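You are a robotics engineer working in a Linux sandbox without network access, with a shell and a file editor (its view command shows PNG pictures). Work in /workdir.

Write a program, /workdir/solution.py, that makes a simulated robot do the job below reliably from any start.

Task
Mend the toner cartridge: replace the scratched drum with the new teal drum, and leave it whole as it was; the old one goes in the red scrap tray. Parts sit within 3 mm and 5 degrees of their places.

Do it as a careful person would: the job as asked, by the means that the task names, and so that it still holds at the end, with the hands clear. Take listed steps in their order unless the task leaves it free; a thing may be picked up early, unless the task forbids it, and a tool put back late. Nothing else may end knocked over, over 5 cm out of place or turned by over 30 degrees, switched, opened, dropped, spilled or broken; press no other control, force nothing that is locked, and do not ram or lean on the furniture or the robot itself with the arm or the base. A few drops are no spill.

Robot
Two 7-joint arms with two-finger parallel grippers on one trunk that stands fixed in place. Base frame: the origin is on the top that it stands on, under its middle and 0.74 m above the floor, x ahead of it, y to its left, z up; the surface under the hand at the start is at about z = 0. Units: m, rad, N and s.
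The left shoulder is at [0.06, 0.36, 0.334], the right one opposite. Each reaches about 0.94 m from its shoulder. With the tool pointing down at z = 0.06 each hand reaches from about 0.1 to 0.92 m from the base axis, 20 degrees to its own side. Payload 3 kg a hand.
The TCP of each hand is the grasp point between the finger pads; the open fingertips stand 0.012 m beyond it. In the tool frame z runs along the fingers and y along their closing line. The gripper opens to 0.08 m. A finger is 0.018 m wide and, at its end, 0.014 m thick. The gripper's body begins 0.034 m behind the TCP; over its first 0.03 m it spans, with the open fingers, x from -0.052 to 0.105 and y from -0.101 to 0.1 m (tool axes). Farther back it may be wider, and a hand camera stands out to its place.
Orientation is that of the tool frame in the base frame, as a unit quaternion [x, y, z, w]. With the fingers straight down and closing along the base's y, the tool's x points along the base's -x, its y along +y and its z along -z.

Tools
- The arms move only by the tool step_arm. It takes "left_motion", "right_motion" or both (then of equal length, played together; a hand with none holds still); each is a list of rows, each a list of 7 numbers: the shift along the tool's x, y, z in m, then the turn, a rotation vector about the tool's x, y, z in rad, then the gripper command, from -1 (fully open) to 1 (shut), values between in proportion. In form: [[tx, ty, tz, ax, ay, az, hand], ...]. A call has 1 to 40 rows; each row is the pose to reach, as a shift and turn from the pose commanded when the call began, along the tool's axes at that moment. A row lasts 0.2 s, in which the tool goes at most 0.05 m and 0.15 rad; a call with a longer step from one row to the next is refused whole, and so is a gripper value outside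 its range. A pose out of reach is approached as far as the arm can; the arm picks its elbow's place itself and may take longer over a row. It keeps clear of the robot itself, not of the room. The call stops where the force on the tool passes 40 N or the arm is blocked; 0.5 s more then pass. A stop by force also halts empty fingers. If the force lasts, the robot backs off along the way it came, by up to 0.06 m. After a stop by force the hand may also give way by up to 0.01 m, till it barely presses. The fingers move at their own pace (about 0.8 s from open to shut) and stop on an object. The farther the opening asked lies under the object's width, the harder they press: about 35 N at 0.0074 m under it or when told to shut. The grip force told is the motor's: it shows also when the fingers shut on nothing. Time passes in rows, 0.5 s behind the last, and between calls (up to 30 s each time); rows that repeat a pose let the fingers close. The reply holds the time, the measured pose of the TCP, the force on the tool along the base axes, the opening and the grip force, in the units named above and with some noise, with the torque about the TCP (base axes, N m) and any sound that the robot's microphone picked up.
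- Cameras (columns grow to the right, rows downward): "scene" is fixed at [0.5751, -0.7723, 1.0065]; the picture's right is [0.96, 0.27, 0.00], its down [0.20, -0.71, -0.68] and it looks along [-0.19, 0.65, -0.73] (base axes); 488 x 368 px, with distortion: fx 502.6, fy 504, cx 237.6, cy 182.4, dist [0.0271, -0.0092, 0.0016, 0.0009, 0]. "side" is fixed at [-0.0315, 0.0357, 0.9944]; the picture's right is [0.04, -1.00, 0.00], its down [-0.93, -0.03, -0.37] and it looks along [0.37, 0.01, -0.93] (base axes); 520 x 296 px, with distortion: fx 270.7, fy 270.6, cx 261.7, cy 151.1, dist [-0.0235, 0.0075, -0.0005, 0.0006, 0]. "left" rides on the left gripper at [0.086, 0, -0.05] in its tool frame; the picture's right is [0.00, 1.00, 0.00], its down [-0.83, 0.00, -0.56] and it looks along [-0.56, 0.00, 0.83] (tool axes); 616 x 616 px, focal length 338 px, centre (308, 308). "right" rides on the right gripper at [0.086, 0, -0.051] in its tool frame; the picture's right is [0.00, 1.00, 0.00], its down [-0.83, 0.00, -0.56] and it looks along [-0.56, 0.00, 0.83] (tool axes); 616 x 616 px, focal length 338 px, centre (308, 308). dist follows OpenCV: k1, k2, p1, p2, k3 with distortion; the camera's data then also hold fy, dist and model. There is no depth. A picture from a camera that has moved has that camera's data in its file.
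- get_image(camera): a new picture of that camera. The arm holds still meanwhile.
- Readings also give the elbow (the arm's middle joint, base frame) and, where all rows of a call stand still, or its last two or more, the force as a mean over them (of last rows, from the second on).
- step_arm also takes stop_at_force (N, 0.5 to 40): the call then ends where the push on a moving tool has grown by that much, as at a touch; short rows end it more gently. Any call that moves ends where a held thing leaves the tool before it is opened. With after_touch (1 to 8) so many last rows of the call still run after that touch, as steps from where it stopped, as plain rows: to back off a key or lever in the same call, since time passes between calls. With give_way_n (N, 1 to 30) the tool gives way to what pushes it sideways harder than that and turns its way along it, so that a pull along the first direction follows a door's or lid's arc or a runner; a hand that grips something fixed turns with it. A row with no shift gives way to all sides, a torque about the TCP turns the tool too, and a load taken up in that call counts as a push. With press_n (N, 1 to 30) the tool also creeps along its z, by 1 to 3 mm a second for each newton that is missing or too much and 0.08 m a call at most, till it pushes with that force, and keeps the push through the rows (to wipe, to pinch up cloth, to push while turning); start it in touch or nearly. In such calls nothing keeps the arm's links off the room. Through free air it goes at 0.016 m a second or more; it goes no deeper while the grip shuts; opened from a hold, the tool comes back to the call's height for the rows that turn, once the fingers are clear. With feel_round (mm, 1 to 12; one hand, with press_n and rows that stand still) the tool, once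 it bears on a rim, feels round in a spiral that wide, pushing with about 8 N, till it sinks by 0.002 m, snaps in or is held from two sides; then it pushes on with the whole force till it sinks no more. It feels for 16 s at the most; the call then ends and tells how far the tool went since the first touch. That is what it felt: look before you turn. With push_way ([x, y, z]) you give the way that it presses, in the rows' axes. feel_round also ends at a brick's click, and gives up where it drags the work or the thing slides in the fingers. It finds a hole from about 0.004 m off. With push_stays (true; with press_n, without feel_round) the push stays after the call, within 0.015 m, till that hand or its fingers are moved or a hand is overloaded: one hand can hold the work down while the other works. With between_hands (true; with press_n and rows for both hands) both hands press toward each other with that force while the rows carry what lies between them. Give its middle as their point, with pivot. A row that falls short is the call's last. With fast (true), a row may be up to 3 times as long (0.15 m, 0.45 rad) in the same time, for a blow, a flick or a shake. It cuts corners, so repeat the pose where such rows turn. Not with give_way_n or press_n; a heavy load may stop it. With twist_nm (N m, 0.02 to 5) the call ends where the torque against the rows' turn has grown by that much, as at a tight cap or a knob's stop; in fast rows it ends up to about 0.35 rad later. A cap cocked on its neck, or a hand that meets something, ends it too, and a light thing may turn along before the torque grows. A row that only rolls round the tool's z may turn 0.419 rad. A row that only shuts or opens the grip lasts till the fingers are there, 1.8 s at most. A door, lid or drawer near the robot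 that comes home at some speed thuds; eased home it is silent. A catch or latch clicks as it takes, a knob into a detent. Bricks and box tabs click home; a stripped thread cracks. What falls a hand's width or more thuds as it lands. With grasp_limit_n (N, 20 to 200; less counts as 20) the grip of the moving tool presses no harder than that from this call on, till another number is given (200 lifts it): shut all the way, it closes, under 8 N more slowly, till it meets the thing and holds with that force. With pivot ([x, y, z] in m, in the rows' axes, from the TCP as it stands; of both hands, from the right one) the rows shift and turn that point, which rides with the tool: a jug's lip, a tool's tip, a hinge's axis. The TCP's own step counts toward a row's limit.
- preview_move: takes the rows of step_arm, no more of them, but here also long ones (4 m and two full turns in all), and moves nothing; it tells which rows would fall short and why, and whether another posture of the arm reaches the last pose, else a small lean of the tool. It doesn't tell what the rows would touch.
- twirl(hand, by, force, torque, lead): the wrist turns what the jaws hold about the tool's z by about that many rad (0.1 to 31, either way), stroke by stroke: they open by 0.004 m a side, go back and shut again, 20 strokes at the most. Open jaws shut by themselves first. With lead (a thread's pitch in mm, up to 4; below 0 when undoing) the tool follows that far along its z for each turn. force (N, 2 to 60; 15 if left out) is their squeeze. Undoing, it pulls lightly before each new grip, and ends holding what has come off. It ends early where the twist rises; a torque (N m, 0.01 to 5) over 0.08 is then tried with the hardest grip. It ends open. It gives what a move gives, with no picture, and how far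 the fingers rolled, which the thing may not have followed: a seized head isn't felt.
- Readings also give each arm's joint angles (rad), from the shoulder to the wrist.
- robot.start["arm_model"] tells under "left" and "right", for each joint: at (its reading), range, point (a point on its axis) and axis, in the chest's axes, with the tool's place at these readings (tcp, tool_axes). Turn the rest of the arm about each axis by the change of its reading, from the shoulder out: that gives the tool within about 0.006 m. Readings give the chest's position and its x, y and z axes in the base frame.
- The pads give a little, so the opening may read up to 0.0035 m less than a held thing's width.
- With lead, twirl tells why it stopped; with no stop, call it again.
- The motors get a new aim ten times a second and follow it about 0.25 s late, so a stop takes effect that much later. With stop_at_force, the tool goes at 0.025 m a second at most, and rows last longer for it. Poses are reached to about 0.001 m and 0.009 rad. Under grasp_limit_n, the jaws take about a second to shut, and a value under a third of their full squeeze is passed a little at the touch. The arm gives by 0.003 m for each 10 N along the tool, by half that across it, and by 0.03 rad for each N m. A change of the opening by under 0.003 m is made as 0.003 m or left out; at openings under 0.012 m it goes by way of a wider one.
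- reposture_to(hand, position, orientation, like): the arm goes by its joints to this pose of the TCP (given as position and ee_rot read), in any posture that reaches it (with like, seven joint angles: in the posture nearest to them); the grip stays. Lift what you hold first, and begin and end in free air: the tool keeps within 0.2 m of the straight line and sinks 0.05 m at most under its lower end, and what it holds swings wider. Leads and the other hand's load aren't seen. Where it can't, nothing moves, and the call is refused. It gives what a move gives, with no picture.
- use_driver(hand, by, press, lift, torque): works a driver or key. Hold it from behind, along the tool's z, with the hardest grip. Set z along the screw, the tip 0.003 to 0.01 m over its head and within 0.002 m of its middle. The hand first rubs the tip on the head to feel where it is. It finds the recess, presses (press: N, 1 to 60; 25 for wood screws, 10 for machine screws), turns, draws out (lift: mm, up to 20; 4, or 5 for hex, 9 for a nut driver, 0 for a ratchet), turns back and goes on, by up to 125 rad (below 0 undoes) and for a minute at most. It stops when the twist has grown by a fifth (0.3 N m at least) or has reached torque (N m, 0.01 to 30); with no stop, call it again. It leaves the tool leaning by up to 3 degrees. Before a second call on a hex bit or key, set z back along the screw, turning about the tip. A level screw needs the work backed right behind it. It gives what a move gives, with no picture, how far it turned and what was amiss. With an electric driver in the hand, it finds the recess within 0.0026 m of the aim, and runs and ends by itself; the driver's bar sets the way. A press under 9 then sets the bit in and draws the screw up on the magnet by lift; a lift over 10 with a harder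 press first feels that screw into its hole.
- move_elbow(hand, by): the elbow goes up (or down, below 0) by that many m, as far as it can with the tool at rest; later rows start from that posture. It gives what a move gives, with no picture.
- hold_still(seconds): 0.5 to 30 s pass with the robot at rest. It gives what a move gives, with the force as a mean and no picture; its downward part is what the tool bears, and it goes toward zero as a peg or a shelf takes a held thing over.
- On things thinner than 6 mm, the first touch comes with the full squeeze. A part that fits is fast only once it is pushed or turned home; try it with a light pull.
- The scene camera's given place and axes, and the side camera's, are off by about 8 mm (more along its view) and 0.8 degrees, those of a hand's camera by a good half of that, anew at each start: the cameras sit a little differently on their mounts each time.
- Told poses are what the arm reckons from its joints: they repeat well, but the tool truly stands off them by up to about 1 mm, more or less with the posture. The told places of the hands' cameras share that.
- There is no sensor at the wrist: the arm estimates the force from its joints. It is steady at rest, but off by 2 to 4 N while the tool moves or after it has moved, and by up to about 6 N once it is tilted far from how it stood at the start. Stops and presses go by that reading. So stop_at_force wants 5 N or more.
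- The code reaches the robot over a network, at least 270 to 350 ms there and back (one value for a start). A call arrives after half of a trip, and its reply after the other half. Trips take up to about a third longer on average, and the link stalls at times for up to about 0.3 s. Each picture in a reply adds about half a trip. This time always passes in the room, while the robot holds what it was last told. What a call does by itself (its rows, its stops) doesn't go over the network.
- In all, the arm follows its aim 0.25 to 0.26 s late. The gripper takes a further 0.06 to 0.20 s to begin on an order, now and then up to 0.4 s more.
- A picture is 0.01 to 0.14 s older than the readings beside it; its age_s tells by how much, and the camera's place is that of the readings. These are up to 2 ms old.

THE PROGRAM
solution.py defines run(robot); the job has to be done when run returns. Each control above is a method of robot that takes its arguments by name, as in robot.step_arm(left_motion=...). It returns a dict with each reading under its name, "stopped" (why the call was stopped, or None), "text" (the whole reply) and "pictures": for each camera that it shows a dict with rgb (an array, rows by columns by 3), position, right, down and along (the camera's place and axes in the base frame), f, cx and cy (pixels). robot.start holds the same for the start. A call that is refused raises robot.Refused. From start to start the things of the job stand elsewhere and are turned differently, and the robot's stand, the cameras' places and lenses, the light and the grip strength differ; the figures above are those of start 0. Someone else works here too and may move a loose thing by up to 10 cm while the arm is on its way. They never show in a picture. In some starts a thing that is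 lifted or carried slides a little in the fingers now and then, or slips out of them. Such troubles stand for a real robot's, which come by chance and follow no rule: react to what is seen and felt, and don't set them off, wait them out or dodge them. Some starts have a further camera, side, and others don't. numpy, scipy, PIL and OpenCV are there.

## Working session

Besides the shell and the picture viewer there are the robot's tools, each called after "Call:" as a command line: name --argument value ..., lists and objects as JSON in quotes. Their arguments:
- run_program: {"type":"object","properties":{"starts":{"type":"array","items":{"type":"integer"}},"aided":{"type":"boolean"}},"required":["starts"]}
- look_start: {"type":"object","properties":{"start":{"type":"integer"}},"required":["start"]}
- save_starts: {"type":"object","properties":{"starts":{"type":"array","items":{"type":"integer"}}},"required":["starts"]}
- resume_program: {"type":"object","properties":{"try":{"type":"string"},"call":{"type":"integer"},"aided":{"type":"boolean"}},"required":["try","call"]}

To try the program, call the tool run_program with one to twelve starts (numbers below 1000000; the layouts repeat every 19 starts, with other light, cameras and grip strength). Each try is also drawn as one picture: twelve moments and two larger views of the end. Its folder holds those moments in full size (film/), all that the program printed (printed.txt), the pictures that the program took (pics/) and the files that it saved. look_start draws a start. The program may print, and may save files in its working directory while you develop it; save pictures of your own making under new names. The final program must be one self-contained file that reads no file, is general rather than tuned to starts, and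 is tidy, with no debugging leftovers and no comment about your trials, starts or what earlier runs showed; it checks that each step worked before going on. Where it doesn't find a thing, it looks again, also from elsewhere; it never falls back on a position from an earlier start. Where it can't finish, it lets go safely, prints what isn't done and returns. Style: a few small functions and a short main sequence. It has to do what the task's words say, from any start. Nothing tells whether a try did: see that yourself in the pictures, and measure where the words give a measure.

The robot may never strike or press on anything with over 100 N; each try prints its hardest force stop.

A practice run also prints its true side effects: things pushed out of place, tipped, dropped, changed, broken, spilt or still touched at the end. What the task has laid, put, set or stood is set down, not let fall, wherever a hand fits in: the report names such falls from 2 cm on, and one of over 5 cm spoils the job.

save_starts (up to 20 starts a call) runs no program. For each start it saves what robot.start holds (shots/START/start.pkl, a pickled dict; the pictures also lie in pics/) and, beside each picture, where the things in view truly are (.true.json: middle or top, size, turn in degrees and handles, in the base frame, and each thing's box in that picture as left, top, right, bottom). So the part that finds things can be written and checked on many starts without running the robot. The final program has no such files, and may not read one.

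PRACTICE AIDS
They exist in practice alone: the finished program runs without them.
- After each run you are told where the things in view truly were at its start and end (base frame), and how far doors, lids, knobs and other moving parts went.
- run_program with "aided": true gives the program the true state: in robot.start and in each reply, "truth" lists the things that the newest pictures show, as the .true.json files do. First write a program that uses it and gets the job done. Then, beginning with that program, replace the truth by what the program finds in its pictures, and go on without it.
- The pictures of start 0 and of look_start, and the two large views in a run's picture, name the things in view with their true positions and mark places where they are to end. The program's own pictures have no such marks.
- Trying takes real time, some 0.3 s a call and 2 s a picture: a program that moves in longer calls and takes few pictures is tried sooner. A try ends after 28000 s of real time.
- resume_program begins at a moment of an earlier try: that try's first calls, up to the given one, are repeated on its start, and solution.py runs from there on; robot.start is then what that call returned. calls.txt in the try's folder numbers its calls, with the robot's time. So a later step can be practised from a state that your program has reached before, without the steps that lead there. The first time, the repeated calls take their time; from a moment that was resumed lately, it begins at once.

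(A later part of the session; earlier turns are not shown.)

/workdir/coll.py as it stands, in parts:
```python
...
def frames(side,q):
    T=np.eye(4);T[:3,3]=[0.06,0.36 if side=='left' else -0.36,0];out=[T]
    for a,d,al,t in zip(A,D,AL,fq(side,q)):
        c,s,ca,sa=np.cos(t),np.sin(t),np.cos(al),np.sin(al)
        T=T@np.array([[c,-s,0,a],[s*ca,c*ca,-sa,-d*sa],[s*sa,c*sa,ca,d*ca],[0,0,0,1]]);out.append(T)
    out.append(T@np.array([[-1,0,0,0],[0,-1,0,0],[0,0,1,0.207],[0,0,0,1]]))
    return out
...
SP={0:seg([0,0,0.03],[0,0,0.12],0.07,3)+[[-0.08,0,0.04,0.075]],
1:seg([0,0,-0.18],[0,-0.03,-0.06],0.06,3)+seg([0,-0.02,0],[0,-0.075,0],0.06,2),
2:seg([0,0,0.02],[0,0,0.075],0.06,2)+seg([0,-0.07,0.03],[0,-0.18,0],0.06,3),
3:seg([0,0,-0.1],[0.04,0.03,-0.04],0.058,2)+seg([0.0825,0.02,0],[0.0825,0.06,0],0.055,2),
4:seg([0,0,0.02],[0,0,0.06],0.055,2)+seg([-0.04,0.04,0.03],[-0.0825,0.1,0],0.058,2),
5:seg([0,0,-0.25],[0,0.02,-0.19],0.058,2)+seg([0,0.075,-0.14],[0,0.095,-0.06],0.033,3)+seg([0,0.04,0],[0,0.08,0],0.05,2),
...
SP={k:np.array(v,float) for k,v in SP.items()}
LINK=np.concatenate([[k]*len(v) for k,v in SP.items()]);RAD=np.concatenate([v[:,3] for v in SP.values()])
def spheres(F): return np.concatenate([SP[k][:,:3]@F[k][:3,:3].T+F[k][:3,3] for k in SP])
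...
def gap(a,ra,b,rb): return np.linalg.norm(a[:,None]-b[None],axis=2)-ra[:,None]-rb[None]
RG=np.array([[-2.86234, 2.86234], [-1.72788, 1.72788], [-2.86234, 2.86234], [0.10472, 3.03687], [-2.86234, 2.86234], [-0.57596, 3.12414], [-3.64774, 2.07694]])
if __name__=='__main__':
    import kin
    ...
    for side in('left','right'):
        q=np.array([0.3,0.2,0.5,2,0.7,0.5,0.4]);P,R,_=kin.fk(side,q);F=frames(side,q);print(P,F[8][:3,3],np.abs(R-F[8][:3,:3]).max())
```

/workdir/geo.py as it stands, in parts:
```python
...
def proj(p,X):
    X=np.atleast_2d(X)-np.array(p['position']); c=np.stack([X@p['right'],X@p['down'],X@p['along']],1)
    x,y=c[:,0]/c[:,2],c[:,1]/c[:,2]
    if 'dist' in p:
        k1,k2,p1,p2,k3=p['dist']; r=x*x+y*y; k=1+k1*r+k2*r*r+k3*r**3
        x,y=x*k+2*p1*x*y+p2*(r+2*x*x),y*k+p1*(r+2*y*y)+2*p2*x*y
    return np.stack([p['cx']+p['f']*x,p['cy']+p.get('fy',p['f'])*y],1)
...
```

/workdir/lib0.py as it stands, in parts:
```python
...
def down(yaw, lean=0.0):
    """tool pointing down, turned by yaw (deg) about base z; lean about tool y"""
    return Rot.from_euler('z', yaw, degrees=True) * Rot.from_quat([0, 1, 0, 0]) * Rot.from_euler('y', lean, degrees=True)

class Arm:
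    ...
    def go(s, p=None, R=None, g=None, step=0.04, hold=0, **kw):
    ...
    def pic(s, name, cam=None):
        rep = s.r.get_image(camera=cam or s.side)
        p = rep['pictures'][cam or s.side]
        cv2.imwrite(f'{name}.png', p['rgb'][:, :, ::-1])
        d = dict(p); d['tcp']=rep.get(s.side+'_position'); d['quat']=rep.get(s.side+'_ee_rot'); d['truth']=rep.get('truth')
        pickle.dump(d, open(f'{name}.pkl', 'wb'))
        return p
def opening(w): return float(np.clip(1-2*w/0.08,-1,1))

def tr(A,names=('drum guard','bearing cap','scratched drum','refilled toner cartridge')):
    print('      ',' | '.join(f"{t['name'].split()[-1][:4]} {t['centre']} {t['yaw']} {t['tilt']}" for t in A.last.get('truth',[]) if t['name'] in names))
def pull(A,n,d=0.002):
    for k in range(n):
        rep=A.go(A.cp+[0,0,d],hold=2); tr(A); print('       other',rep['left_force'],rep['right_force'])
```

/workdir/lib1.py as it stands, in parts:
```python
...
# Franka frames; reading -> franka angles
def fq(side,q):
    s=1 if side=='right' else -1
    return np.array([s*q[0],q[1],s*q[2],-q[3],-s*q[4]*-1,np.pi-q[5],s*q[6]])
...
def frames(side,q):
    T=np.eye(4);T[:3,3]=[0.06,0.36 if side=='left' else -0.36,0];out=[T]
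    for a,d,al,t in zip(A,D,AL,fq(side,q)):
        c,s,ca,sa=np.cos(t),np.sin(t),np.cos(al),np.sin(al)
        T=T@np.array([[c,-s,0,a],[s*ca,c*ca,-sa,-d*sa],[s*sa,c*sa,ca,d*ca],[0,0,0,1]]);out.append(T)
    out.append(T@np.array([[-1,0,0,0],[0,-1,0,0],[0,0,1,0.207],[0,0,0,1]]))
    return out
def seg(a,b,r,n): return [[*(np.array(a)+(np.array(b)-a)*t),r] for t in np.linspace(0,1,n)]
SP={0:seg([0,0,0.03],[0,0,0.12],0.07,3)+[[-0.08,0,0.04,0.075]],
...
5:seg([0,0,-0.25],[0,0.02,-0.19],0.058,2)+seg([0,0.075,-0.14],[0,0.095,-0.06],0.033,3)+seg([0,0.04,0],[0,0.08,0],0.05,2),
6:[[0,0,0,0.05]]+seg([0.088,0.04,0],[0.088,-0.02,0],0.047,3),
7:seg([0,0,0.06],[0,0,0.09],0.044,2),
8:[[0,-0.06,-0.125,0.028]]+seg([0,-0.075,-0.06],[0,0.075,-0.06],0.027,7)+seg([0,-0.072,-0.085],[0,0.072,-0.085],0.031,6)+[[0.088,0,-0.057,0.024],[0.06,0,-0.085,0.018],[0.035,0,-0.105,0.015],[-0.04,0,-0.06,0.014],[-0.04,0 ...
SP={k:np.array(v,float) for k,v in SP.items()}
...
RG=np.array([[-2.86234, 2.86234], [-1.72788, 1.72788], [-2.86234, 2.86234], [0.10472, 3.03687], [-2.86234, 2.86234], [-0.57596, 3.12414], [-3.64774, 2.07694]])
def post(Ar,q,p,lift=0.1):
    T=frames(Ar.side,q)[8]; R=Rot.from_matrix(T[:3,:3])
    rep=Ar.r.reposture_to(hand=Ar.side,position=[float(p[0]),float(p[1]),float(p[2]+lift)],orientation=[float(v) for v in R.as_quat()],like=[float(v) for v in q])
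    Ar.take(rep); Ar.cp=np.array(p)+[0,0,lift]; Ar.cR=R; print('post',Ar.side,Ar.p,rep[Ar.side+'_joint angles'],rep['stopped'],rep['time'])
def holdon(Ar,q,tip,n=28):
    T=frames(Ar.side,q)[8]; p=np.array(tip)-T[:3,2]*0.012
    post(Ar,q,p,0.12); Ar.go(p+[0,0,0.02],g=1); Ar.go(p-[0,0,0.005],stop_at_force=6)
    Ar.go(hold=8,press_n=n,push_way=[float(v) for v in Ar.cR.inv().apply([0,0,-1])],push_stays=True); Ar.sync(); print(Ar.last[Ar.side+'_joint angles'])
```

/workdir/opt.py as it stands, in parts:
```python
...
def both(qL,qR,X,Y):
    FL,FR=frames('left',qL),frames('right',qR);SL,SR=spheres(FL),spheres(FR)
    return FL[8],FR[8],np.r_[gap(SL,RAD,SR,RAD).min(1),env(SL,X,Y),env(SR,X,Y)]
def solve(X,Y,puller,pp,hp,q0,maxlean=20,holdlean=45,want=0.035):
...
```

View /workdir/view/m.png

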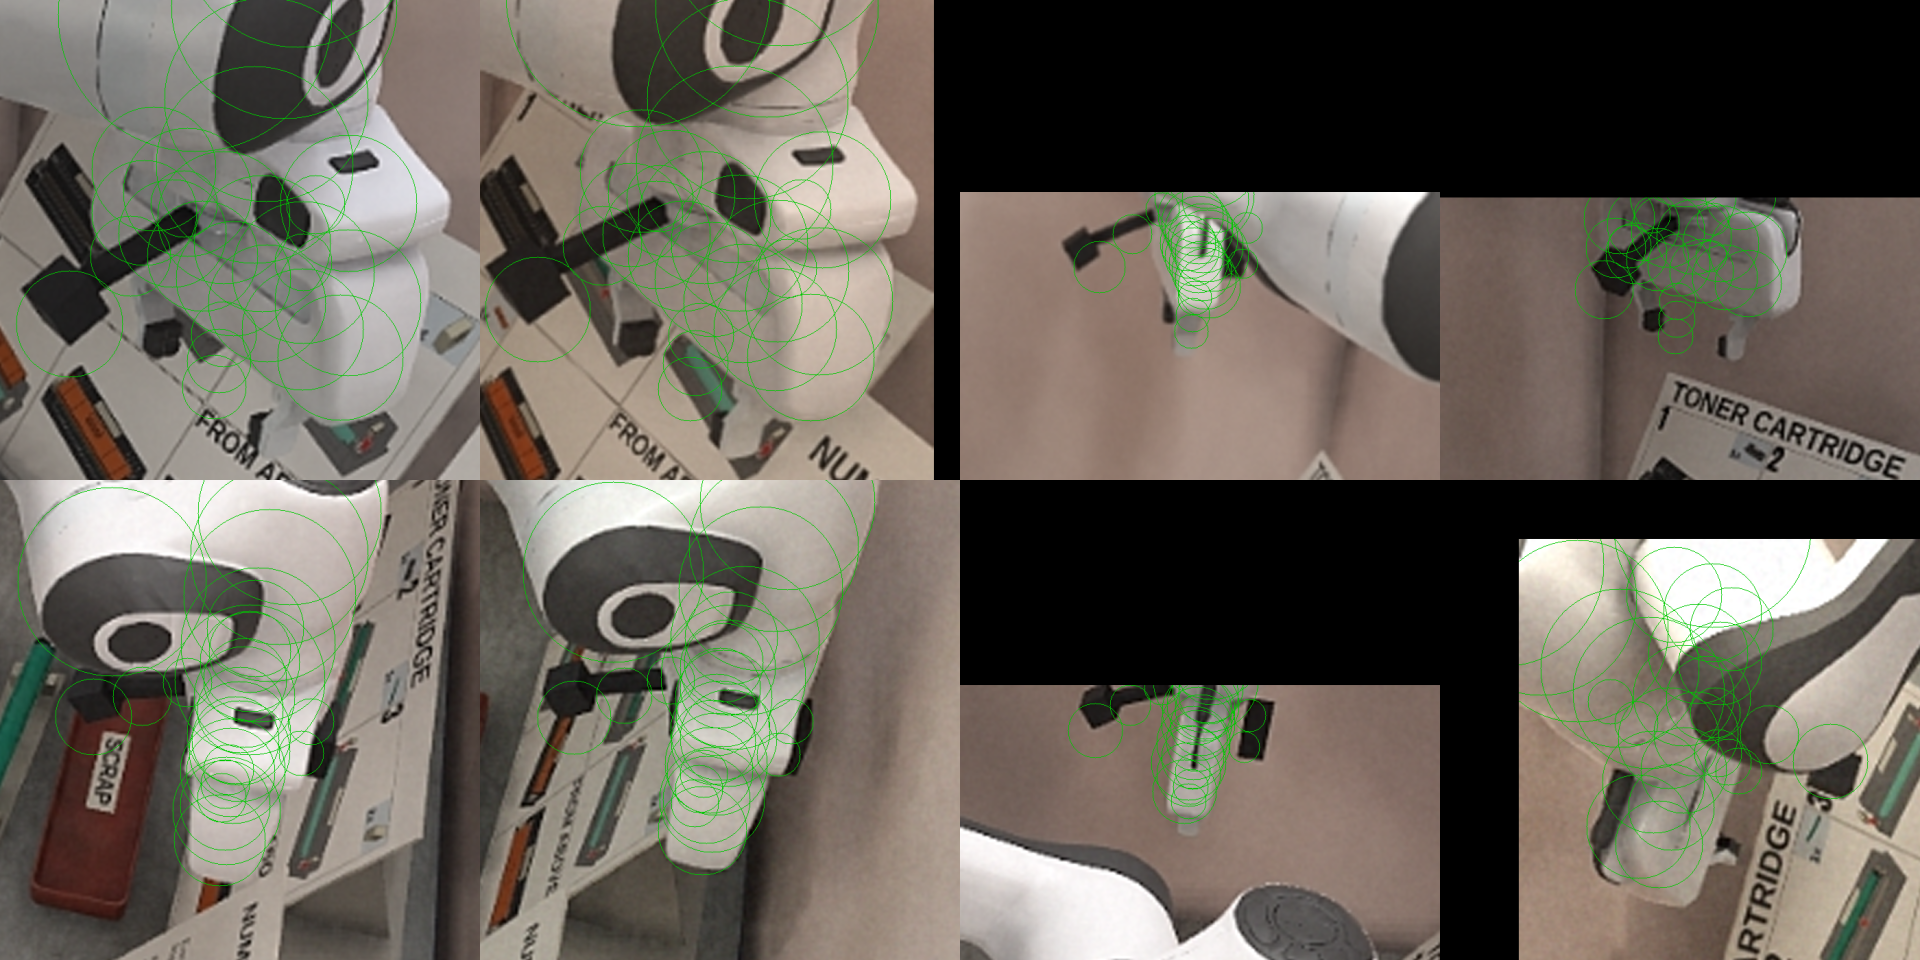

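```bash
cd /workdir; cat > fitg.py <<'E'
from coll import *
import pickle
np.set_printoptions(precision=3,suppress=True,linewidth=200)
D=pickle.load(open('arms_data.pkl','rb'))+[([0.803,0.042,0.04,2.909,0.415,0.38,-1.6],[0.843,0.082,0.398,2.777,0.264,0.12,-0.59])]
FL=np.array([frames('left',a) for a,b in D]);FR=np.array([frames('right',b) for a,b in D])
real=np.array([gap(spheres(a),RAD,spheres(b),RAD).min() for a,b in zip(FL,FR)])
lk=np.array([8,8,8,8,8,8,6,6,6,7])
x0=np.array([[0,0.06,-0.07,0.035],[0,-0.06,-0.07,0.035],[0,0,-0.07,0.04],[0.097,0,-0.066,0.03],[-0.04,0.02,-0.06,0.03],[-0.04,-0.02,-0.06,0.03],[0,0,0,0.06],[0.088,0.04,0,0.06],[0.088,-0.02,0,0.06],[0,0,0.07,0.05]])
def G(x):
    x=x.reshape(-1,4)
    a=np.einsum('nkij,kj->nki',FL[:,lk,:3,:3],x[:,:3])+FL[:,lk,:3,3];b=np.einsum('nkij,kj->nki',FR[:,lk,:3,:3],x[:,:3])+FR[:,lk,:3,3]
    return (np.linalg.norm(a[:,:,None]-b[:,None],axis=3)-x[:,3][:,None]-x[:,3][None]).reshape(len(D),-1)
def f(x):
    g=G(x).min(1); g=np.where(real<0.004,np.minimum(g,0)+np.maximum(g-0.015,0),g)
    return np.r_[g*1000,(x-x0.ravel())*60]
res=[]
for s in range(20):
    r=least_squares(f,x0.ravel()+np.random.default_rng(s).normal(size=x0.size)*0.012,loss='soft_l1',f_scale=4);res.append((r.cost,r.x))
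res.sort(key=lambda t:t[0])
for c,x in res[:2]:
    print(c);print(x.reshape(-1,4));g=G(x);print(np.round(g.min(1)*1000).astype(int));print(np.bincount(np.r_[g.argmin(1)//10,g.argmin(1)%10]))
E
python3 fitg.py
```

```text
Traceback (most recent call last):
  File "/workdir/fitg.py", line 18, in <module>
    r=least_squares(f,x0.ravel()+np.random.default_rng(s).normal(size=x0.size)*0.012,loss='soft_l1',f_scale=4);res.append((r.cost,r.x))
  File "/workdir/fitg.py", line 14, in f
    g=G(x).min(1); g=np.where(real<0.004,np.minimum(g,0)+np.maximum(g-0.015,0),g)
      ~^^^
  File "/workdir/fitg.py", line 11, in G
    a=np.einsum('nkij,kj->nki',FL[:,lk,:3,:3],x[:,:3])+FL[:,lk,:3,3];b=np.einsum('nkij,kj->nki',FR[:,lk,:3,:3],x[:,:3])+FR[:,lk,:3,3]
      ~~~~~~~~~~~~~~~~~~~~~~~~~~~~~~~~~~~~~~~~~~~~~~~~^~~~~~~~~~~~~~
ValueError: operands could not be broadcast together with shapes (117,10,3) (10,117,3) 
```

```bash
cd /workdir; sed -i 's/FL\[:,lk,:3,3\]/FL[:,lk][...,:3,3]/; s/FR\[:,lk,:3,3\]/FR[:,lk][...,:3,3]/' fitg.py; python3 fitg.py
```

```text
130.56837682330342
[[-0.014  0.077 -0.051  0.022]
 [ 0.008 -0.085 -0.062  0.018]
 [ 0.001  0.    -0.071  0.041]
 [ 0.069 -0.035 -0.04   0.01 ]
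 [-0.028  0.003 -0.061  0.032]
 [-0.05   0.001 -0.006  0.005]
 [-0.001 -0.    -0.002  0.059]
 [ 0.004 -0.002  0.066  0.054]
 [ 0.092 -0.005  0.003  0.053]
 [ 0.007  0.004  0.056  0.051]]
[ 1 -1  1 -1  8  3  0 11 -2  5 12  0  2  0  4  0  1  4  2 10  0 -1  1 -1 -1  0  3  1 11 15  3  0  6  7  0 -2  0 -1  2  0  1  0  5  5  1 -2 -4  0  0 -1  0 -1  9  2 15 13  5 -1  0  1  1  2 -1  1  2  0
  1  0  8  0  2 -1  1  2  1 -1  0  4  2  0  1  2  2 -2  6  0  1  0 -1 -1  0  1  0  0  1  0 -1  0 -1  1  0  1  0 -1  0 -3 -1  1 -2 -2 -2 -2  1  3 -2 -2  4]
[ 9 26  0  6 25 18  0 75 45 30]
144.6675198674534
[[ 0.014  0.043 -0.067  0.031]
 [ 0.004 -0.085 -0.068  0.02 ]
 [ 0.021  0.049 -0.1    0.06 ]
 [ 0.1    0.01  -0.068  0.015]
 [-0.037 -0.004 -0.018  0.013]
 [-0.021  0.005 -0.064  0.039]
 [ 0.001  0.     0.068  0.065]
 [ 0.08   0.016  0.     0.052]
 [ 0.087 -0.034  0.002  0.045]
 [-0.019  0.007  0.064  0.039]]
[ 1 -1  0 -1  6  4 -1  3 -2  1 13  2  1  0  3 -1  1  3 -1 10  1 -1  0 -1 -1 -1 -1  4  6  5  0  0  5 14  3  0  0 -2  5 -1  0  1  4  9  1 -4 -6  0  0 -1  0  0  9 15 15 15 13  0 -2  0  3  3  0  1  0  0
 -1 -1  4  1  2  0  1  2  4 -2  1  1  1 -1 -1  0  2  0  1 -2  0 -1  0  1 -2  1  4  2  1  1  0  2 -3  0  1  2 -1  1 -2 -1 -2  0  1  0  0 -2  0  1  0 -2  7]
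[ 0 35  8  2 13 34 72 20 50]
```

```bash
cd /workdir; python3 - <<'E'
from coll import *
import pickle
D=pickle.load(open('arms_data.pkl','rb'))+[([0.803,0.042,0.04,2.909,0.415,0.38,-1.6],[0.843,0.082,0.398,2.777,0.264,0.12,-0.59])]
idx=np.concatenate([np.arange(len(v)) for v in SP.values()]);o=[]
for qL,qR in D:
    g=gap(spheres(frames('left',qL)),RAD,spheres(frames('right',qR)),RAD)
    H=(LINK==8)&(idx>0)
    hh=g[np.ix_(H,H)].min(); hl=min(g[np.ix_(H,~H)].min(),g[np.ix_(~H,H)].min())
    g[H]=9;g[:,H]=9; i,j=np.unravel_index(g.argmin(),g.shape)
    o.append((hh,f'{hh*1000:.0f}/{hl*1000:.0f}/{g.min()*1000:.0f}:L{LINK[i]}.{idx[i]}-R{LINK[j]}.{idx[j]}'))
o.sort(reverse=True);print('  '.join(x[1] for x in o))
E
```

```text
87/95/78:L6.0-R6.1  72/80/78:L6.0-R6.2  67/71/80:L6.3-R8.0  53/49/45:L6.1-R6.2  52/60/65:L6.3-R8.0  52/64/74:L6.0-R6.2  50/57/69:L7.0-R8.0  50/68/80:L6.0-R6.2  50/64/71:L8.0-R7.1  49/56/72:L6.3-R8.0  45/56/67:L8.0-R7.1  45/63/78:L6.0-R6.3  45/50/62:L6.3-R8.0  42/57/77:L6.1-R6.1  42/59/64:L7.0-R8.0  42/37/29:L6.1-R6.2  40/57/71:L7.1-R8.0  39/42/49:L8.0-R7.1  37/45/56:L8.0-R7.1  36/53/73:L6.1-R6.1  35/51/61:L7.1-R8.0  33/70/78:L6.0-R6.3  33/55/70:L8.0-R7.1  32/44/56:L8.0-R7.1  29/47/57:L8.0-R7.1  29/49/79:L6.0-R7.1  28/41/51:L7.1-R8.0  28/64/64:L6.3-R8.0  26/43/54:L8.0-R7.1  25/43/50:L8.0-R8.0  24/38/58:L7.1-R7.1  23/32/47:L6.3-R8.0  23/48/76:L8.0-R8.0  23/33/40:L8.0-R7.1  23/54/69:L7.1-R8.0  21/56/68:L6.0-R6.3  20/37/45:L8.0-R7.1  20/36/53:L8.0-R8.0  19/50/77:L6.0-R6.3  18/33/45:L8.0-R7.1  17/29/51:L8.0-R7.1  15/24/31:L8.0-R8.0  15/40/57:L8.0-R8.0  14/43/58:L7.1-R8.0  13/31/58:L8.0-R7.1  13/19/41:L8.0-R8.0  12/50/64:L7.0-R8.0  11/29/41:L8.0-R7.1  11/48/72:L6.0-R6.3  11/10/38:L8.0-R7.1  11/24/47:L8.0-R7.1  10/27/39:L8.0-R7.1  10/26/40:L8.0-R7.1  10/37/58:L8.0-R7.1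  9/32/45:L8.0-R7.1  9/23/40:L8.0-R7.1  9/36/76:L7.0-R7.1  9/23/42:L8.0-R7.1  8/31/44:L8.0-R8.0  8/10/40:L8.0-R7.1  7/25/38:L8.0-R7.1  7/31/42:L8.0-R7.1  6/21/36:L8.0-R7.1  6/34/48:L8.0-R7.1  6/39/54:L7.0-R7.1  6/35/74:L6.0-R6.3  6/26/45:L8.0-R7.1  6/50/79:L7.1-R7.1  5/21/37:L8.0-R7.1  5/32/47:L8.0-R7.1  5/27/54:L8.0-R8.0  4/33/43:L8.0-R7.1  4/48/77:L7.1-R7.1  4/27/42:L8.0-R8.0  4/27/46:L7.1-R8.0  3/47/68:L7.1-R8.0  3/43/57:L7.1-R7.1  3/41/69:L7.0-R7.1  2/31/73:L7.0-R7.1  2/25/44:L7.1-R8.0  2/26/43:L8.0-R8.0  2/27/52:L8.0-R7.1  2/39/63:L8.0-R8.0  2/28/47:L8.0-R7.1  2/28/37:L8.0-R7.1  2/11/34:L8.0-R8.0  2/31/49:L7.1-R8.0  2/38/61:L8.0-R8.0  2/42/69:L8.0-R8.0  1/13/43:L7.0-R8.0  1/20/28:L8.0-R7.1  1/26/41:L8.0-R8.0  1/28/49:L7.1-R7.1  1/29/47:L6.3-R7.1  1/46/68:L6.3-R8.0  0/16/32:L8.0-R7.1  -0/15/37:L8.0-R7.1  -0/41/55:L6.3-R8.0  -1/35/55:L8.0-R8.0  -1/22/39:L8.0-R7.1  -1/28/48:L8.0-R8.0  -1/22/38:L8.0-R7.1  -2/39/60:L7.1-R7.1  -2/12/25:L8.0-R7.1  -2/17/34:L8.0-R7.1  -2/36/65:L7.1-R7.1  -3/15/22:L8.0-R8.0  -3/42/59:L6.3-R8.0  -3/6/15:L8.0-R7.1  -3/18/40:L7.1-R8.0  -4/21/38:L8.0-R8.0  -4/15/21:L8.0-R7.1  -4/26/46:L8.0-R8.0  -5/30/72:L7.1-R8.0  -7/11/25:L8.0-R8.0  -8/9/28:L8.0-R8.0  -10/24/60:L7.1-R7.1
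```

```bash
cd /workdir; python3 - <<'E'
from coll import *
import pickle
D=pickle.load(open('arms_data.pkl','rb'))+[([0.803,0.042,0.04,2.909,0.415,0.38,-1.6],[0.843,0.082,0.398,2.777,0.264,0.12,-0.59])]
def skel(F,end,via):
    P=[F[2][:3,3],F[4][:3,3],F[5][:3,3]]+([F[7][:3,3]] if via else [])+[F[8][:3,3]-F[8][:3,2]*end]
    return np.concatenate([np.linspace(a,b,20) for a,b in zip(P,P[1:])])
for via in (0,1):
  for end in (0.207,0.16,0.13,0.1,0.07):
    o=[];w=[]
    for qL,qR in D:
        a,b=skel(frames('left',qL),end,via),skel(frames('right',qR),end,via); g=np.linalg.norm(a[:,None]-b[None],axis=2); o.append(g.min())
    print(via,end,np.percentile(o,[0,5,25,50,75,95,100]).round(3))
E
```

```text
0 0.207 [0.132 0.154 0.17  0.176 0.185 0.205 0.235]
0 0.16 [0.13  0.15  0.161 0.169 0.174 0.191 0.216]
0 0.13 [0.129 0.142 0.154 0.163 0.171 0.183 0.199]
0 0.1 [0.126 0.13  0.145 0.154 0.165 0.175 0.187]
0 0.07 [0.108 0.115 0.133 0.146 0.158 0.175 0.188]
1 0.207 [0.132 0.154 0.17  0.176 0.185 0.205 0.235]
1 0.16 [0.129 0.146 0.162 0.17  0.174 0.194 0.217]
1 0.13 [0.128 0.142 0.154 0.165 0.173 0.182 0.204]
1 0.1 [0.127 0.13  0.146 0.155 0.167 0.174 0.179]
1 0.07 [0.108 0.116 0.132 0.147 0.158 0.172 0.178]
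```

```bash
cd /workdir; cat > fitg.py <<'E'
from coll import *
import pickle
np.set_printoptions(precision=3,suppress=True,linewidth=200)
D=pickle.load(open('arms_data.pkl','rb'))+[([0.803,0.042,0.04,2.909,0.415,0.38,-1.6],[0.843,0.082,0.398,2.777,0.264,0.12,-0.59])]
FL=np.array([frames('left',a) for a,b in D]);FR=np.array([frames('right',b) for a,b in D])
real=np.array([gap(spheres(a),RAD,spheres(b),RAD).min() for a,b in zip(FL,FR)])
ok=real>0.005; FL=FL[ok];FR=FR[ok];print(ok.sum())
import itertools
def run(lk,x0):
  lk=np.array(lk);x0=np.array(x0,float);n=len(lk)
  def G(x):
    x=x.reshape(-1,4)
    a=np.einsum('nkij,kj->nki',FL[:,lk,:3,:3],x[:,:3])+FL[:,lk][...,:3,3];b=np.einsum('nkij,kj->nki',FR[:,lk,:3,:3],x[:,:3])+FR[:,lk][...,:3,3]
    return (np.linalg.norm(a[:,:,None]-b[:,None],axis=3)-x[:,3][:,None]-x[:,3][None]).reshape(len(FL),-1)
  res=[]
  for s in range(30):
    r=least_squares(lambda x:np.r_[G(x).min(1)*1000,(x-x0.ravel())*30],x0.ravel()+np.random.default_rng(s).normal(size=x0.size)*0.02,loss='soft_l1',f_scale=3);res.append((r.cost,r.x))
  res.sort(key=lambda t:t[0]);c,x=res[0]
  print(lk,c);print(x.reshape(-1,4));g=G(x);print(np.round(g.min(1)*1000).astype(int));print(np.bincount(g.argmin(1),minlength=n*n).reshape(n,n))
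run([6,6],[[0,0,0,0.08],[0.088,0,0,0.08]])
run([6,6,8],[[0,0,0,0.08],[0.088,0,0,0.08],[0,0,-0.12,0.07]])
run([6,6,8,8],[[0,0,0,0.08],[0.088,0,0,0.08],[0,0,-0.12,0.07],[0,0,-0.06,0.05]])
E
python3 fitg.py
```

```text
69
[6 6] 795.3084135501064
[[ 0.005 -0.011  0.048  0.03 ]
 [ 0.109 -0.031 -0.007  0.078]]
[ -2  -8   1  -4  16  12  25  -4   6  -1  -6   1   9  -1   1  -4  -5  19   3 -34  -2   3   1   9   2   0   3 -11  -4  -4  -5 -27   5  -6  19   6   3  -2  10   4   5  -1   4  -7  -9   1   5  15  -4
  -3   0  -3  -1  -7   0  -3  -3   0  -4   2   2   2  -3  -1   6   2  -3  -2   3]
[[ 0 59]
 [ 0 10]]
[6 6 8] 367.6312456466791
[[ 0.004 -0.009  0.094  0.057]
 [ 0.051 -0.019 -0.004  0.065]
 [-0.076  0.154 -0.098  0.042]]
[  3  -3   3  -2  15  13  17  -3  -2  -1  -2   1   1  -2  -2  -1   0   6 -10  -3   2   2  -1   1   2   0   4  -3   0   0   4  -3   8  -2  -7   5   3  -2   6   2   4  -1   3  -1  -2   8   5  -1   1
  -2   1   1  -3  -1   0  -4  -3  -1  -4   1  -2   2  -3  -3   7   1  -4  -5   0]
[[ 0 59  6]
 [ 0  0  0]
 [ 2  2  0]]
[6 6 8 8] 155.8009139260455
[[ 0.003 -0.003  0.073  0.051]
 [ 0.079 -0.013  0.001  0.062]
 [ 0.004 -0.087 -0.079  0.017]
 [ 0.004  0.023 -0.082  0.074]]
[  4  -1   3  -1   0   1  -1   2  -1  -1   0   0   3  -1   0  -1  -1   2  -1  -2   1   0  -1   1   3   0   5  -3   3   0  -2   0   1  -2  -1 -10  -1   1   6   1   3   0   3  -1  -4   5   2   1   0
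   0  -1  -1  -2   0  -1  -2  -2   0  -2   2   0   1  -3  -3   0   1  -2  -4   8]
[[ 0 52  0  5]
 [ 0  0  0  0]
 [ 0  0  0  9]
 [ 0  0  0  3]]
```

```bash
cd /workdir; cat > ov.py <<'E'
from geo import *
from coll import *
ims=[]
for i,c in [(4,'side'),(10,'side'),(2,'side'),(0,'scene')]:
    s=pickle.load(open(f'shots/{i}/start.pkl','rb'));p=s['pictures'][c];K=2
    im=cv2.resize(p['rgb'][:,:,::-1],None,fx=K,fy=K,interpolation=cv2.INTER_CUBIC)
    for side in('left','right'):
      F=frames(side,s[side+'_joint angles']);S=spheres(F)
      for x,r,l in zip(S,RAD,LINK):
        if l>7: continue
        d=(x-p['position'])@p['along']; cv2.circle(im,tuple((proj(p,x)[0]*K).astype(int)),int(r/d*p['f']*K),[(0,200,0),(255,0,0),(0,0,255)][l%3],1)
    ims.append(cv2.resize(im[:592],(900,int(592*900/im.shape[1])))[:512])
cv2.imwrite('view/m.png',np.vstack([np.hstack(ims[:2]),np.hstack(ims[2:])]))
E
python3 ov.py
```

```text
(no output)
```

View /workdir/view/m.png

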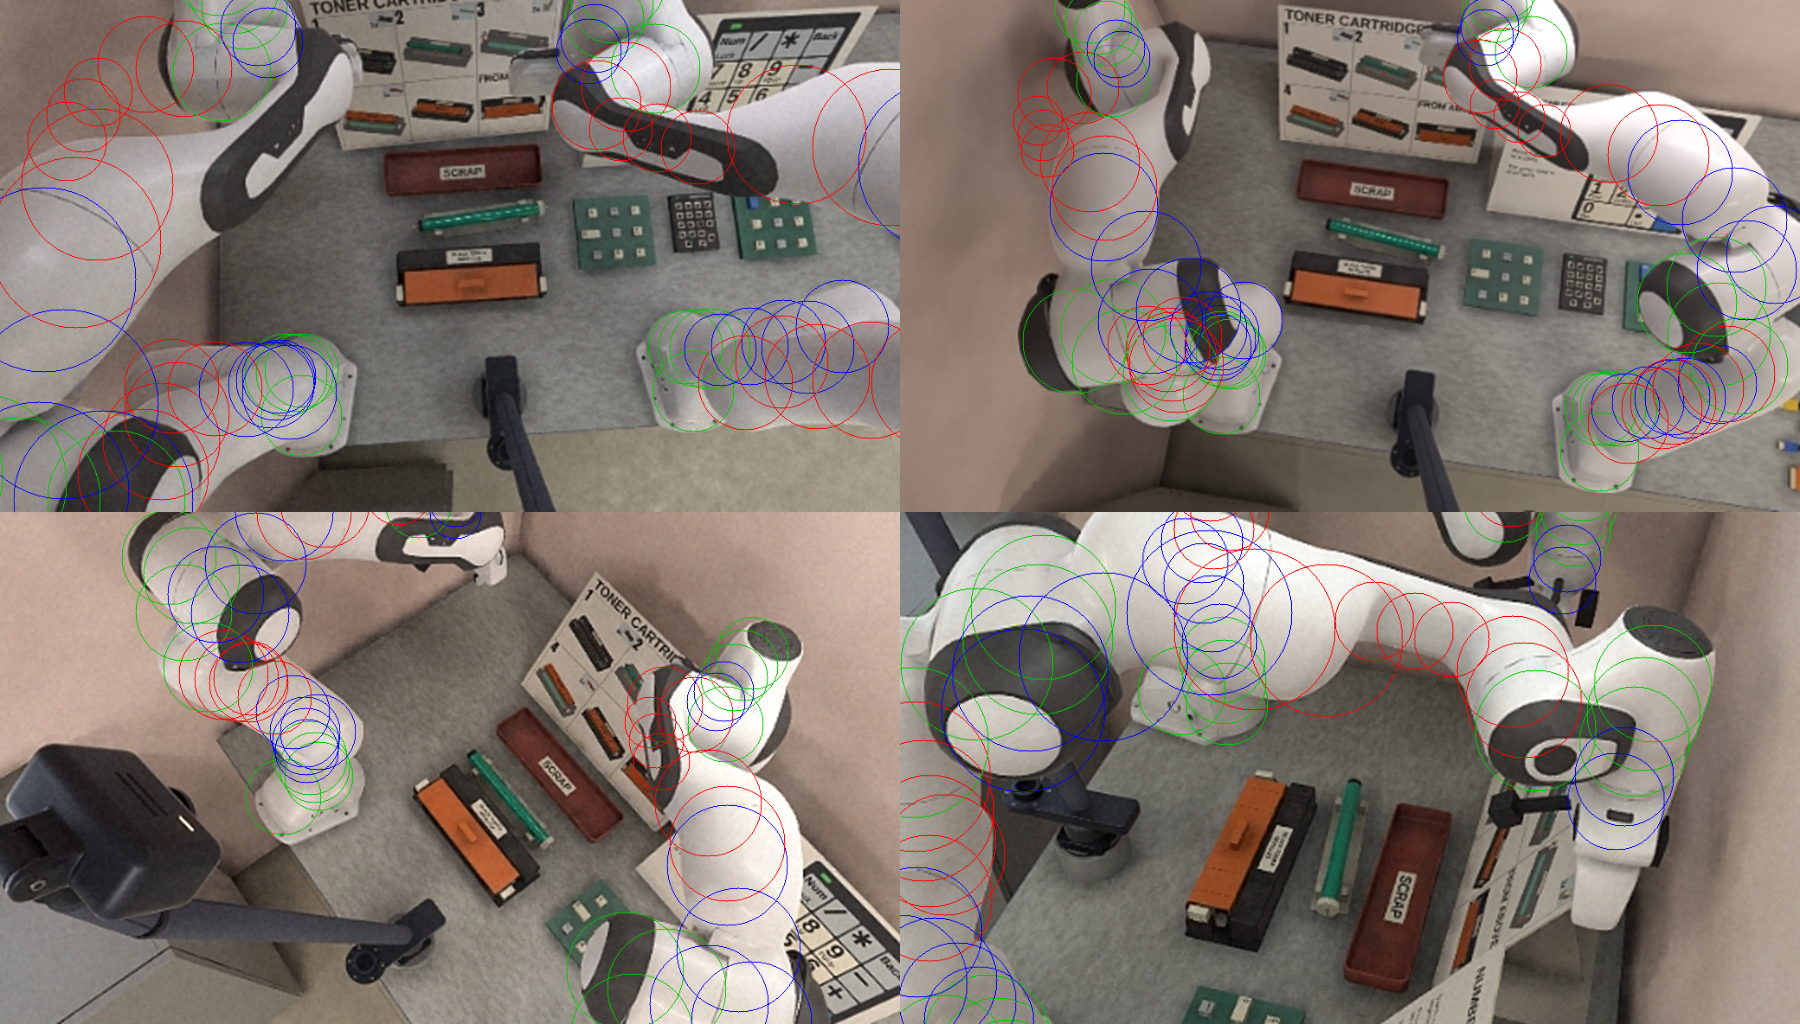

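```bash
cd /workdir; python3 - <<'E'
s=open('coll.py').read()
a=s.index('def fq');b=s.index('A=[0')
s=s[:a]+"def fq(q): return np.array([q[0],q[1],q[2],-q[3],q[4],np.pi-q[5],q[6]])\n"+s[b:]
s=s.replace("T=np.eye(4);T[:3,3]=[0.06,0.36 if side=='left' else -0.36,0];out=[T]","T=np.eye(4);T[:3,3]=[0.06,0.36 if side=='left' else -0.36,0];T[1,1]=-1 if side=='left' else 1;out=[T]")
s=s.replace("fq(side,q)","fq(q)")
s=s.replace("    return out\n","    out.append(out[-1]@np.diag([1,-1 if side=='left' else 1,1,1]))\n    return out\n")
s=s.replace("seg([0.088,0.04,0],[0.088,-0.02,0],0.047,3)","seg([0.088,0.055,0],[0.088,-0.02,0],0.047,3)").replace("[0.088,0,-0.057,0.024]","[0.095,0,-0.063,0.02]")
s=s.replace("F[8][:3,3],np.abs(R-F[8][:3,:3])","F[9][:3,3],np.abs(R-F[9][:3,:3])")
open('coll.py','w').write(s)
E
sed -i 's/return FL\[8\],FR\[8\]/return FL[9],FR[9]/' opt.py; sed -i 's/q)\[8\]/q)[9]/' lib1.py
python3 coll.py; python3 - <<'E'
from coll import *
import pickle
D=pickle.load(open('arms_data.pkl','rb'))+[([0.803,0.042,0.04,2.909,0.415,0.38,-1.6],[0.843,0.082,0.398,2.777,0.264,0.12,-0.59])]
idx=np.concatenate([np.arange(len(v)) for v in SP.values()]);o=[]
for qL,qR in D:
    g=gap(spheres(frames('left',qL)),RAD,spheres(frames('right',qR)),RAD)
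    H=(LINK==8)&(idx>0)
    hh=g[np.ix_(H,H)].min()
    g[np.ix_(H,H)]=9; i,j=np.unravel_index(g.argmin(),g.shape)
    o.append((hh,f'{hh*1000:.0f}/{g.min()*1000:.0f}:L{LINK[i]}.{idx[i]}-R{LINK[j]}.{idx[j]}'))
o.sort(reverse=True);print('  '.join(x[1] for x in o[:80]))
E
```

```text
[ 0.524 -0.129  0.34 ] [ 0.524 -0.129  0.34 ] 0.00017137527654567664
[0.524 0.129 0.34 ] [0.524 0.129 0.34 ] 0.00010240847392445351
87/-2:L5.6-R6.2  72/1:L5.6-R6.2  67/3:L5.6-R6.3  53/7:L5.6-R7.0  53/1:L5.6-R6.2  52/1:L5.6-R6.3  52/2:L5.4-R6.1  50/1:L5.6-R6.2  50/1:L5.6-R6.3  49/6:L5.6-R6.3  45/4:L5.6-R6.3  45/2:L5.6-R6.3  45/11:L5.6-R6.3  42/4:L5.6-R6.2  42/-0:L5.6-R6.2  42/7:L5.6-R6.3  40/0:L5.6-R6.2  39/3:L5.6-R6.3  37/3:L5.6-R6.3  36/4:L5.6-R6.2  35/2:L5.6-R6.2  33/4:L5.6-R6.3  32/-1:L5.6-R6.2  29/1:L5.6-R6.3  29/0:L5.4-R6.3  28/-0:L5.6-R6.2  28/4:L5.6-R7.0  28/7:L5.6-R6.3  26/-1:L5.6-R6.3  25/-2:L5.6-R6.3  24/3:L5.6-R6.3  23/2:L5.6-R6.3  23/3:L5.6-R6.3  23/1:L5.6-R6.2  21/1:L5.6-R6.2  21/4:L5.6-R6.3  20/1:L5.6-R6.3  20/-1:L5.6-R6.3  20/1:L5.6-R6.3  18/4:L5.6-R6.3  17/2:L5.6-R6.3  15/4:L5.6-R6.2  14/4:L5.4-R6.1  13/4:L5.6-R6.3  13/7:L5.6-R6.2  13/5:L5.6-R6.3  12/2:L5.6-R6.3  11/1:L5.6-R6.3  11/3:L5.6-R6.3  11/10:L5.6-R7.0  11/0:L5.6-R6.3  10/0:L5.6-R6.3  10/5:L5.6-R6.3  10/6:L5.6-R6.3  9/40:L8.13-R7.1  9/9:L5.6-R7.0  9/29:L8.0-R8.18  9/3:L5.6-R6.3  8/18:L5.6-R6.3  8/28:L5.6-R7.0  7/8:L5.6-R7.0  7/11:L5.6-R6.3  6/0:L5.6-R6.2  6/41:L8.13-R7.1  6/39:L8.13-R7.1  6/3:L5.6-R6.3  6/20:L5.6-R6.2  6/26:L5.6-R6.3  5/41:L8.13-R7.1  5/29:L5.6-R6.3  5/8:L5.6-R6.3  4/33:L8.13-R7.1  4/48:L8.8-R8.0  4/2:L5.6-R6.3  4/12:L5.6-R6.3  4/4:L5.6-R6.3  3/29:L8.0-R8.8  3/2:L5.6-R6.3  3/13:L8.0-R8.2  2/22:L8.0-R8.18
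```

```bash
cd /workdir; OMP_NUM_THREADS=1 python3 opt.py
```

```text
0.198 0.04 guard by R
 cost 0.00 clr 0.035 L [ 0.47  0.21  0.04  2.74 -2.17 -0.13  1.17] z[ 0.04 -0.16 -0.99] x[-0.04  0.99 -0.16] R [ 1.69  0.25 -0.35  2.66  0.62  0.18 -0.82] z[ 0.    0.1  -0.99] x[-0.   -0.99 -0.1 ]
 cost 0.00 clr 0.035 L [ 0.19  0.23  0.26  2.77 -2.05 -0.12  0.27] z[ 0.01 -0.19 -0.98] x[ 0.61  0.78 -0.14] R [ 0.96  0.25  0.33  2.73  0.46 -0.04 -0.76] z[-0.    0.22 -0.98] x[ 0.   -0.98 -0.22]
0.198 0.04 guard by L
 cost 0.01 clr 0.035 L [ 0.8   0.19  0.04  2.85 -1.12 -0.16  0.39] z[ 0.   -0.22 -0.97] x[ 0.    0.97 -0.22] R [ 0.38  0.2   0.53  2.73  0.47  0.44 -1.81] z[-0.32  0.06 -0.95] x[ 0.61 -0.75 -0.25]
 cost 0.01 clr 0.035 L [ 0.09  0.35  1.14  2.94  0.71 -0.31 -1.14] z[-0.   -0.29 -0.96] x[-0.    0.96 -0.29] R [ 1.26  0.2  -0.17  2.67  2.63  0.19  0.63] z[ 0.14  0.41 -0.9 ] x[0.51 0.75 0.42]
0.198 0.04 capL by R
 cost 0.01 clr 0.035 L [ 0.61  0.28  0.31  2.54  0.27  0.71 -3.45] z[-0.41  0.12 -0.9 ] x[ 0.48 -0.82 -0.32] R [ 1.75  0.58 -0.41  2.06  0.28  0.74 -3.57] z[ 0.   -0.18 -0.98] x[ 0.    0.98 -0.18]
 cost 0.01 clr 0.035 L [0.53 0.33 0.37 2.48 0.23 0.83 0.16] z[-0.49  0.16 -0.86] x[-0.72  0.48  0.5 ] R [ 1.54  0.51 -0.2   2.16  0.17  0.54 -3.51] z[ 0.   -0.05 -1.  ] x[-0.    1.   -0.05]
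0.198 0.04 capL by L
 cost 0.01 clr 0.035 L [ 0.35  0.18  0.71  2.81  2.54 -0.09 -3.07] z[-0.   -0.13 -0.99] x[ 0.    0.99 -0.13] R [ 0.5   0.36  0.45  2.65 -1.15  0.   -3.19] z[-0.02  0.22 -0.98] x[-0.51  0.84  0.2 ]
 cost 0.08 clr 0.031 L [-0.77  0.49  1.46  2.96 -1.17  0.78  0.28] z[-0.    0.29 -0.96] x[-0.    0.96  0.29] R [ 1.21  0.32  0.25  2.64  1.28 -0.12 -0.81] z[ 0.07  0.22 -0.97] x[-0.58 -0.79 -0.23]
0.198 0.04 capR by R
 cost 0.00 clr 0.035 L [ 0.52  0.25  0.31  2.73 -1.78 -0.   -1.24] z[ 0.06 -0.18 -0.98] x[ 0.76 -0.63  0.16] R [ 0.45  0.09  0.53  2.96 -0.47  0.17 -0.13] z[ 0.   -0.06 -1.  ] x[-0.   -1.    0.06]
 cost 0.00 clr 0.035 L [ 1.02  0.32 -0.17  2.56 -2.2  -0.25 -2.45] z[-0.04 -0.18 -0.98] x[-0.73 -0.66  0.15] R [ 1.29  0.07 -0.2   2.96 -0.14  0.2  -0.34] z[ 0.   -0.09 -1.  ] x[ 0.   -1.    0.09]
0.098 0.09 guard by R
 cost 0.40 clr 0.026 L [-0.66  0.61  1.14  2.83  2.78 -0.18 -2.36] z[-0.31 -0.37 -0.88] x[-0.95  0.07  0.3 ] R [ 0.83  0.4   0.41  2.45 -1.84  0.02 -1.69] z[ 0.    0.34 -0.94] x[0.   0.94 0.34]
 cost 1.37 clr 0.016 L [ 1.    0.04 -0.16  2.96  0.56  0.78 -2.19] z[-0.6   0.11 -0.79] x[ 0.66  0.63 -0.41] R [ 1.12  0.34  0.13  2.53 -1.37 -0.05 -2.1 ] z[ 0.    0.29 -0.96] x[0.   0.96 0.29]
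0.098 0.09 guard by L
 cost 0.06 clr 0.031 L [ 2.33  0.09 -0.73  2.83  2.63  0.09 -2.58] z[-0.   -0.32 -0.95] x[-0.    0.95 -0.32] R [ 0.19  0.46  0.81  2.55 -2.78  0.01 -3.57] z[-0.09  0.4  -0.91] x[-0.58 -0.77 -0.28]
 cost 0.20 clr 0.027 L [ 2.62 -0.86 -1.72  2.96 -1.57  0.83  0.82] z[ 0.   -0.01 -1.  ] x[-0.    1.   -0.01] R [-0.31  0.77  1.13  2.92  0.1  -0.13  1.11] z[-0.42  0.45 -0.78] x[-0.73  0.34  0.59]
0.098 0.09 capL by R
 cost 0.14 clr 0.029 L [ 0.55  0.28  0.52  2.63  0.13  0.91 -0.02] z[-0.48  0.41 -0.78] x[-0.38  0.7   0.6 ] R [ 1.74  0.55 -0.19  2.18  0.38  0.27 -0.35] z[-0.    0.17 -0.99] x[-0.   -0.99 -0.17]
 cost 0.39 clr 0.027 L [-0.67  1.65  1.32  2.62 -1.3   1.61 -2.49] z[-0.43  0.28 -0.86] x[ 0.17 -0.91 -0.38] R [ 1.67  0.54 -0.12  2.21  0.35  0.18 -0.33] z[ 0.    0.22 -0.97] x[-0.   -0.97 -0.22]
0.098 0.09 capL by L
 cost 10.85 clr 0.008 L [ 0.91  0.12  0.51  2.96  2.78 -0.11  0.22] z[-0.02  0.02 -1.  ] x[ 0.   -1.   -0.02] R [ 1.32  0.31  0.05  2.53 -1.51  0.17 -2.07] z[ 0.21  0.24 -0.95] x[-0.23  0.95  0.19]
 cost 17.78 clr -0.020 L [ 0.97  0.13  0.47  2.94  2.78 -0.14 -2.92] z[-0.02  0.04 -1.  ] x[0.01 1.   0.04] R [ 0.23  0.64  0.97  2.53 -1.94  0.37 -3.52] z[ 0.02  0.35 -0.94] x[-0.99 -0.13 -0.07]
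0.098 0.09 capR by R
 cost 0.06 clr 0.032 L [ 0.05  0.21  0.94  2.96 -1.63  0.11 -1.55] z[-0.01 -0.09 -1.  ] x[ 0.53 -0.85  0.07] R [ 0.24  0.35  0.89  2.74 -2.48  0.16  1.96] z[-0.    0.34 -0.94] x[ 0.   -0.94 -0.34]
 cost 0.07 clr 0.032 L [-0.29  0.58  1.44  2.96 -1.57  0.76  0.23] z[ 0.2   0.02 -0.98] x[0.72 0.68 0.16] R [ 1.66  0.19 -0.12  2.68  2.78  0.08 -2.8 ] z[-0.    0.34 -0.94] x[ 0.   -0.94 -0.34]
```

```bash
cd /workdir; python3 - <<'E'
old=open('lib1.py').read(); tail=old[old.index('def post('):]
s=open('coll.py').read(); open('lib1.py','w').write(s[:s.index('if __name__')]+tail)
E
cat > ex5.py <<'E'
def run(robot):
    L = Arm(robot, 'left'); R = Arm(robot, 'right')
    L.go(L.cp*[1,1,0]+[0,0,0.36])
    R.go(R.cp*[1,1,0]+[0,0,0.36]); R.go([0.3,-0.07,0.3],down(90),g=opening(0.04))
    L.go([0.35,0.2,0.3],g=1)
    holdon(L,[0.47,0.21,0.04,2.74,-2.17,-0.13,1.17],[0.255,0.14,0.05]); L.pic('d_hold')
    R.go([0.203,0.0,0.16],down(90,-11)); R.go([0.203,0.04,0.1]);R.go([0.203,0.04,0.072],stop_at_force=8); print(R.last['right_joint angles'])
    R.go(g=1); R.pic('d_grip')
    pull(R,8)
    R.go(R.cp+[0,0,0.04]); R.pic('d_up'); L.pic('d_up_l'); tr(L)
E
cat lib0.py lib1.py ex5.py > solution.py
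```

```text
(no output)
```

Call:
run_program --starts '[0]' --aided true

```text
start 0: the program crashed; ended at 9 s after 5 calls; force stops 0; side effects: none; picture: runs/009_start0/film.png
truly, at the start (base frame, m): new teal drum middle [0.338, 0.096, 0.026], turned -84.0 degrees; bearing cap middle [0.198, 0.173, 0.046], turned -90.0 degrees; bearing cap middle [0.198, -0.093, 0.046], turned -90.0 degrees; drum guard middle [0.207, 0.04, 0.057], turned -90.0 degrees; scratched drum middle [0.198, 0.04, 0.034], turned -90.0 degrees; tray top [0.438, 0.04, 0.004], turned -90.0 degrees; cartridge leaflet middle [0.611, 0.096, 0.133], turned -92.0 degrees; key chart middle [0.529, -0.41, 0.133], turned -90.0 degrees; red scrap tray middle [0.438, 0.04, 0.015], turned -90.0 degrees; drum cradle middle [0.338, 0.096, 0.012], turned -84.0 degrees; six key cap middle [0.334, -0.208, 0.014], turned -90.0 degrees; lock key cap middle [0.334, -0.25, 0.014], turned -90.0 degrees
truly, at the end (base frame, m): new teal drum middle [0.338, 0.096, 0.026], turned -84.0 degrees; bearing cap middle [0.198, 0.173, 0.046], turned -90.0 degrees; bearing cap middle [0.198, -0.093, 0.046], turned -90.0 degrees; drum guard middle [0.207, 0.04, 0.057], turned -90.0 degrees; scratched drum middle [0.198, 0.04, 0.034], turned -90.0 degrees; tray top [0.438, 0.04, 0.004], turned -90.0 degrees; refilled toner cartridge middle [0.226, 0.04, 0.025], turned -90.0 degrees; zero key cap middle [0.292, -0.2, 0.014], turned -90.0 degrees; drum cradle middle [0.338, 0.096, 0.012], turned -84.0 degrees; six key cap middle [0.334, -0.208, 0.014], turned -90.0 degrees; back key cap middle [0.25, -0.208, 0.014], turned -90.0 degrees; minus key cap middle [0.292, -0.25, 0.014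], turned -90.0 degrees; lock key cap middle [0.334, -0.25, 0.014], turned -90.0 degrees; eight key cap middle [0.25, -0.25, 0.014], turned -90.0 degrees; red scrap tray middle [0.438, 0.04, 0.015], turned -90.0 degrees; key drying rack middle [0.296, -0.25, 0.007], turned -90.0 degrees
left go [0.5624 0.3215 0.36  ] -> [0.5622 0.3217 0.3604] F [-1.8 -1.   1. ] open 0.08 gf 0.1 rot err [ 0.    -0.002  0.   ] stopped None []
right go [ 0.652  -0.1309  0.36  ] -> [ 0.6517 -0.1311  0.3598] F [0.1 0.8 0. ] open 0.08 gf 0.0 rot err [0. 0. 0.] stopped None []
right go [ 0.3  -0.07  0.3 ] -> [ 0.2994 -0.0701  0.3001] F [0.8 0.8 0.3] open 0.04 gf 0.1 rot err [ 0.007  0.004 -0.006] stopped None []
left go [0.35 0.2  0.3 ] -> [0.3499 0.1999 0.2999] F [-1.5 -0.8  0.9] open 0.0 gf 27.4 rot err [-0.004 -0.008 -0.004] stopped None []
Traceback (most recent call last):
  File "solution.py", line 97, in run
    holdon(L,[0.47,0.21,0.04,2.74,-2.17,-0.13,1.17],[0.255,0.14,0.05]); L.pic('d_hold')
    ~~~~~~^^^^^^^^^^^^^^^^^^^^^^^^^^^^^^^^^^^^^^^^^^^^^^^^^^^^^^^^^^^^
  File "solution.py", line 90, in holdon
    post(Ar,q,p,0.12); Ar.go(p+[0,0,0.02],g=1); Ar.go(p-[0,0,0.005],stop_at_force=6)
    ~~~~^^^^^^^^^^^^^
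  File "solution.py", line 86, in post
    rep=Ar.r.reposture_to(hand=Ar.side,position=[float(p[0]),float(p[1]),float(p[2]+lift)],orientation=[float(v) for v in R.as_quat()],like=[float(v) for v in q])
Refused: it found no way there; nothing moved
```

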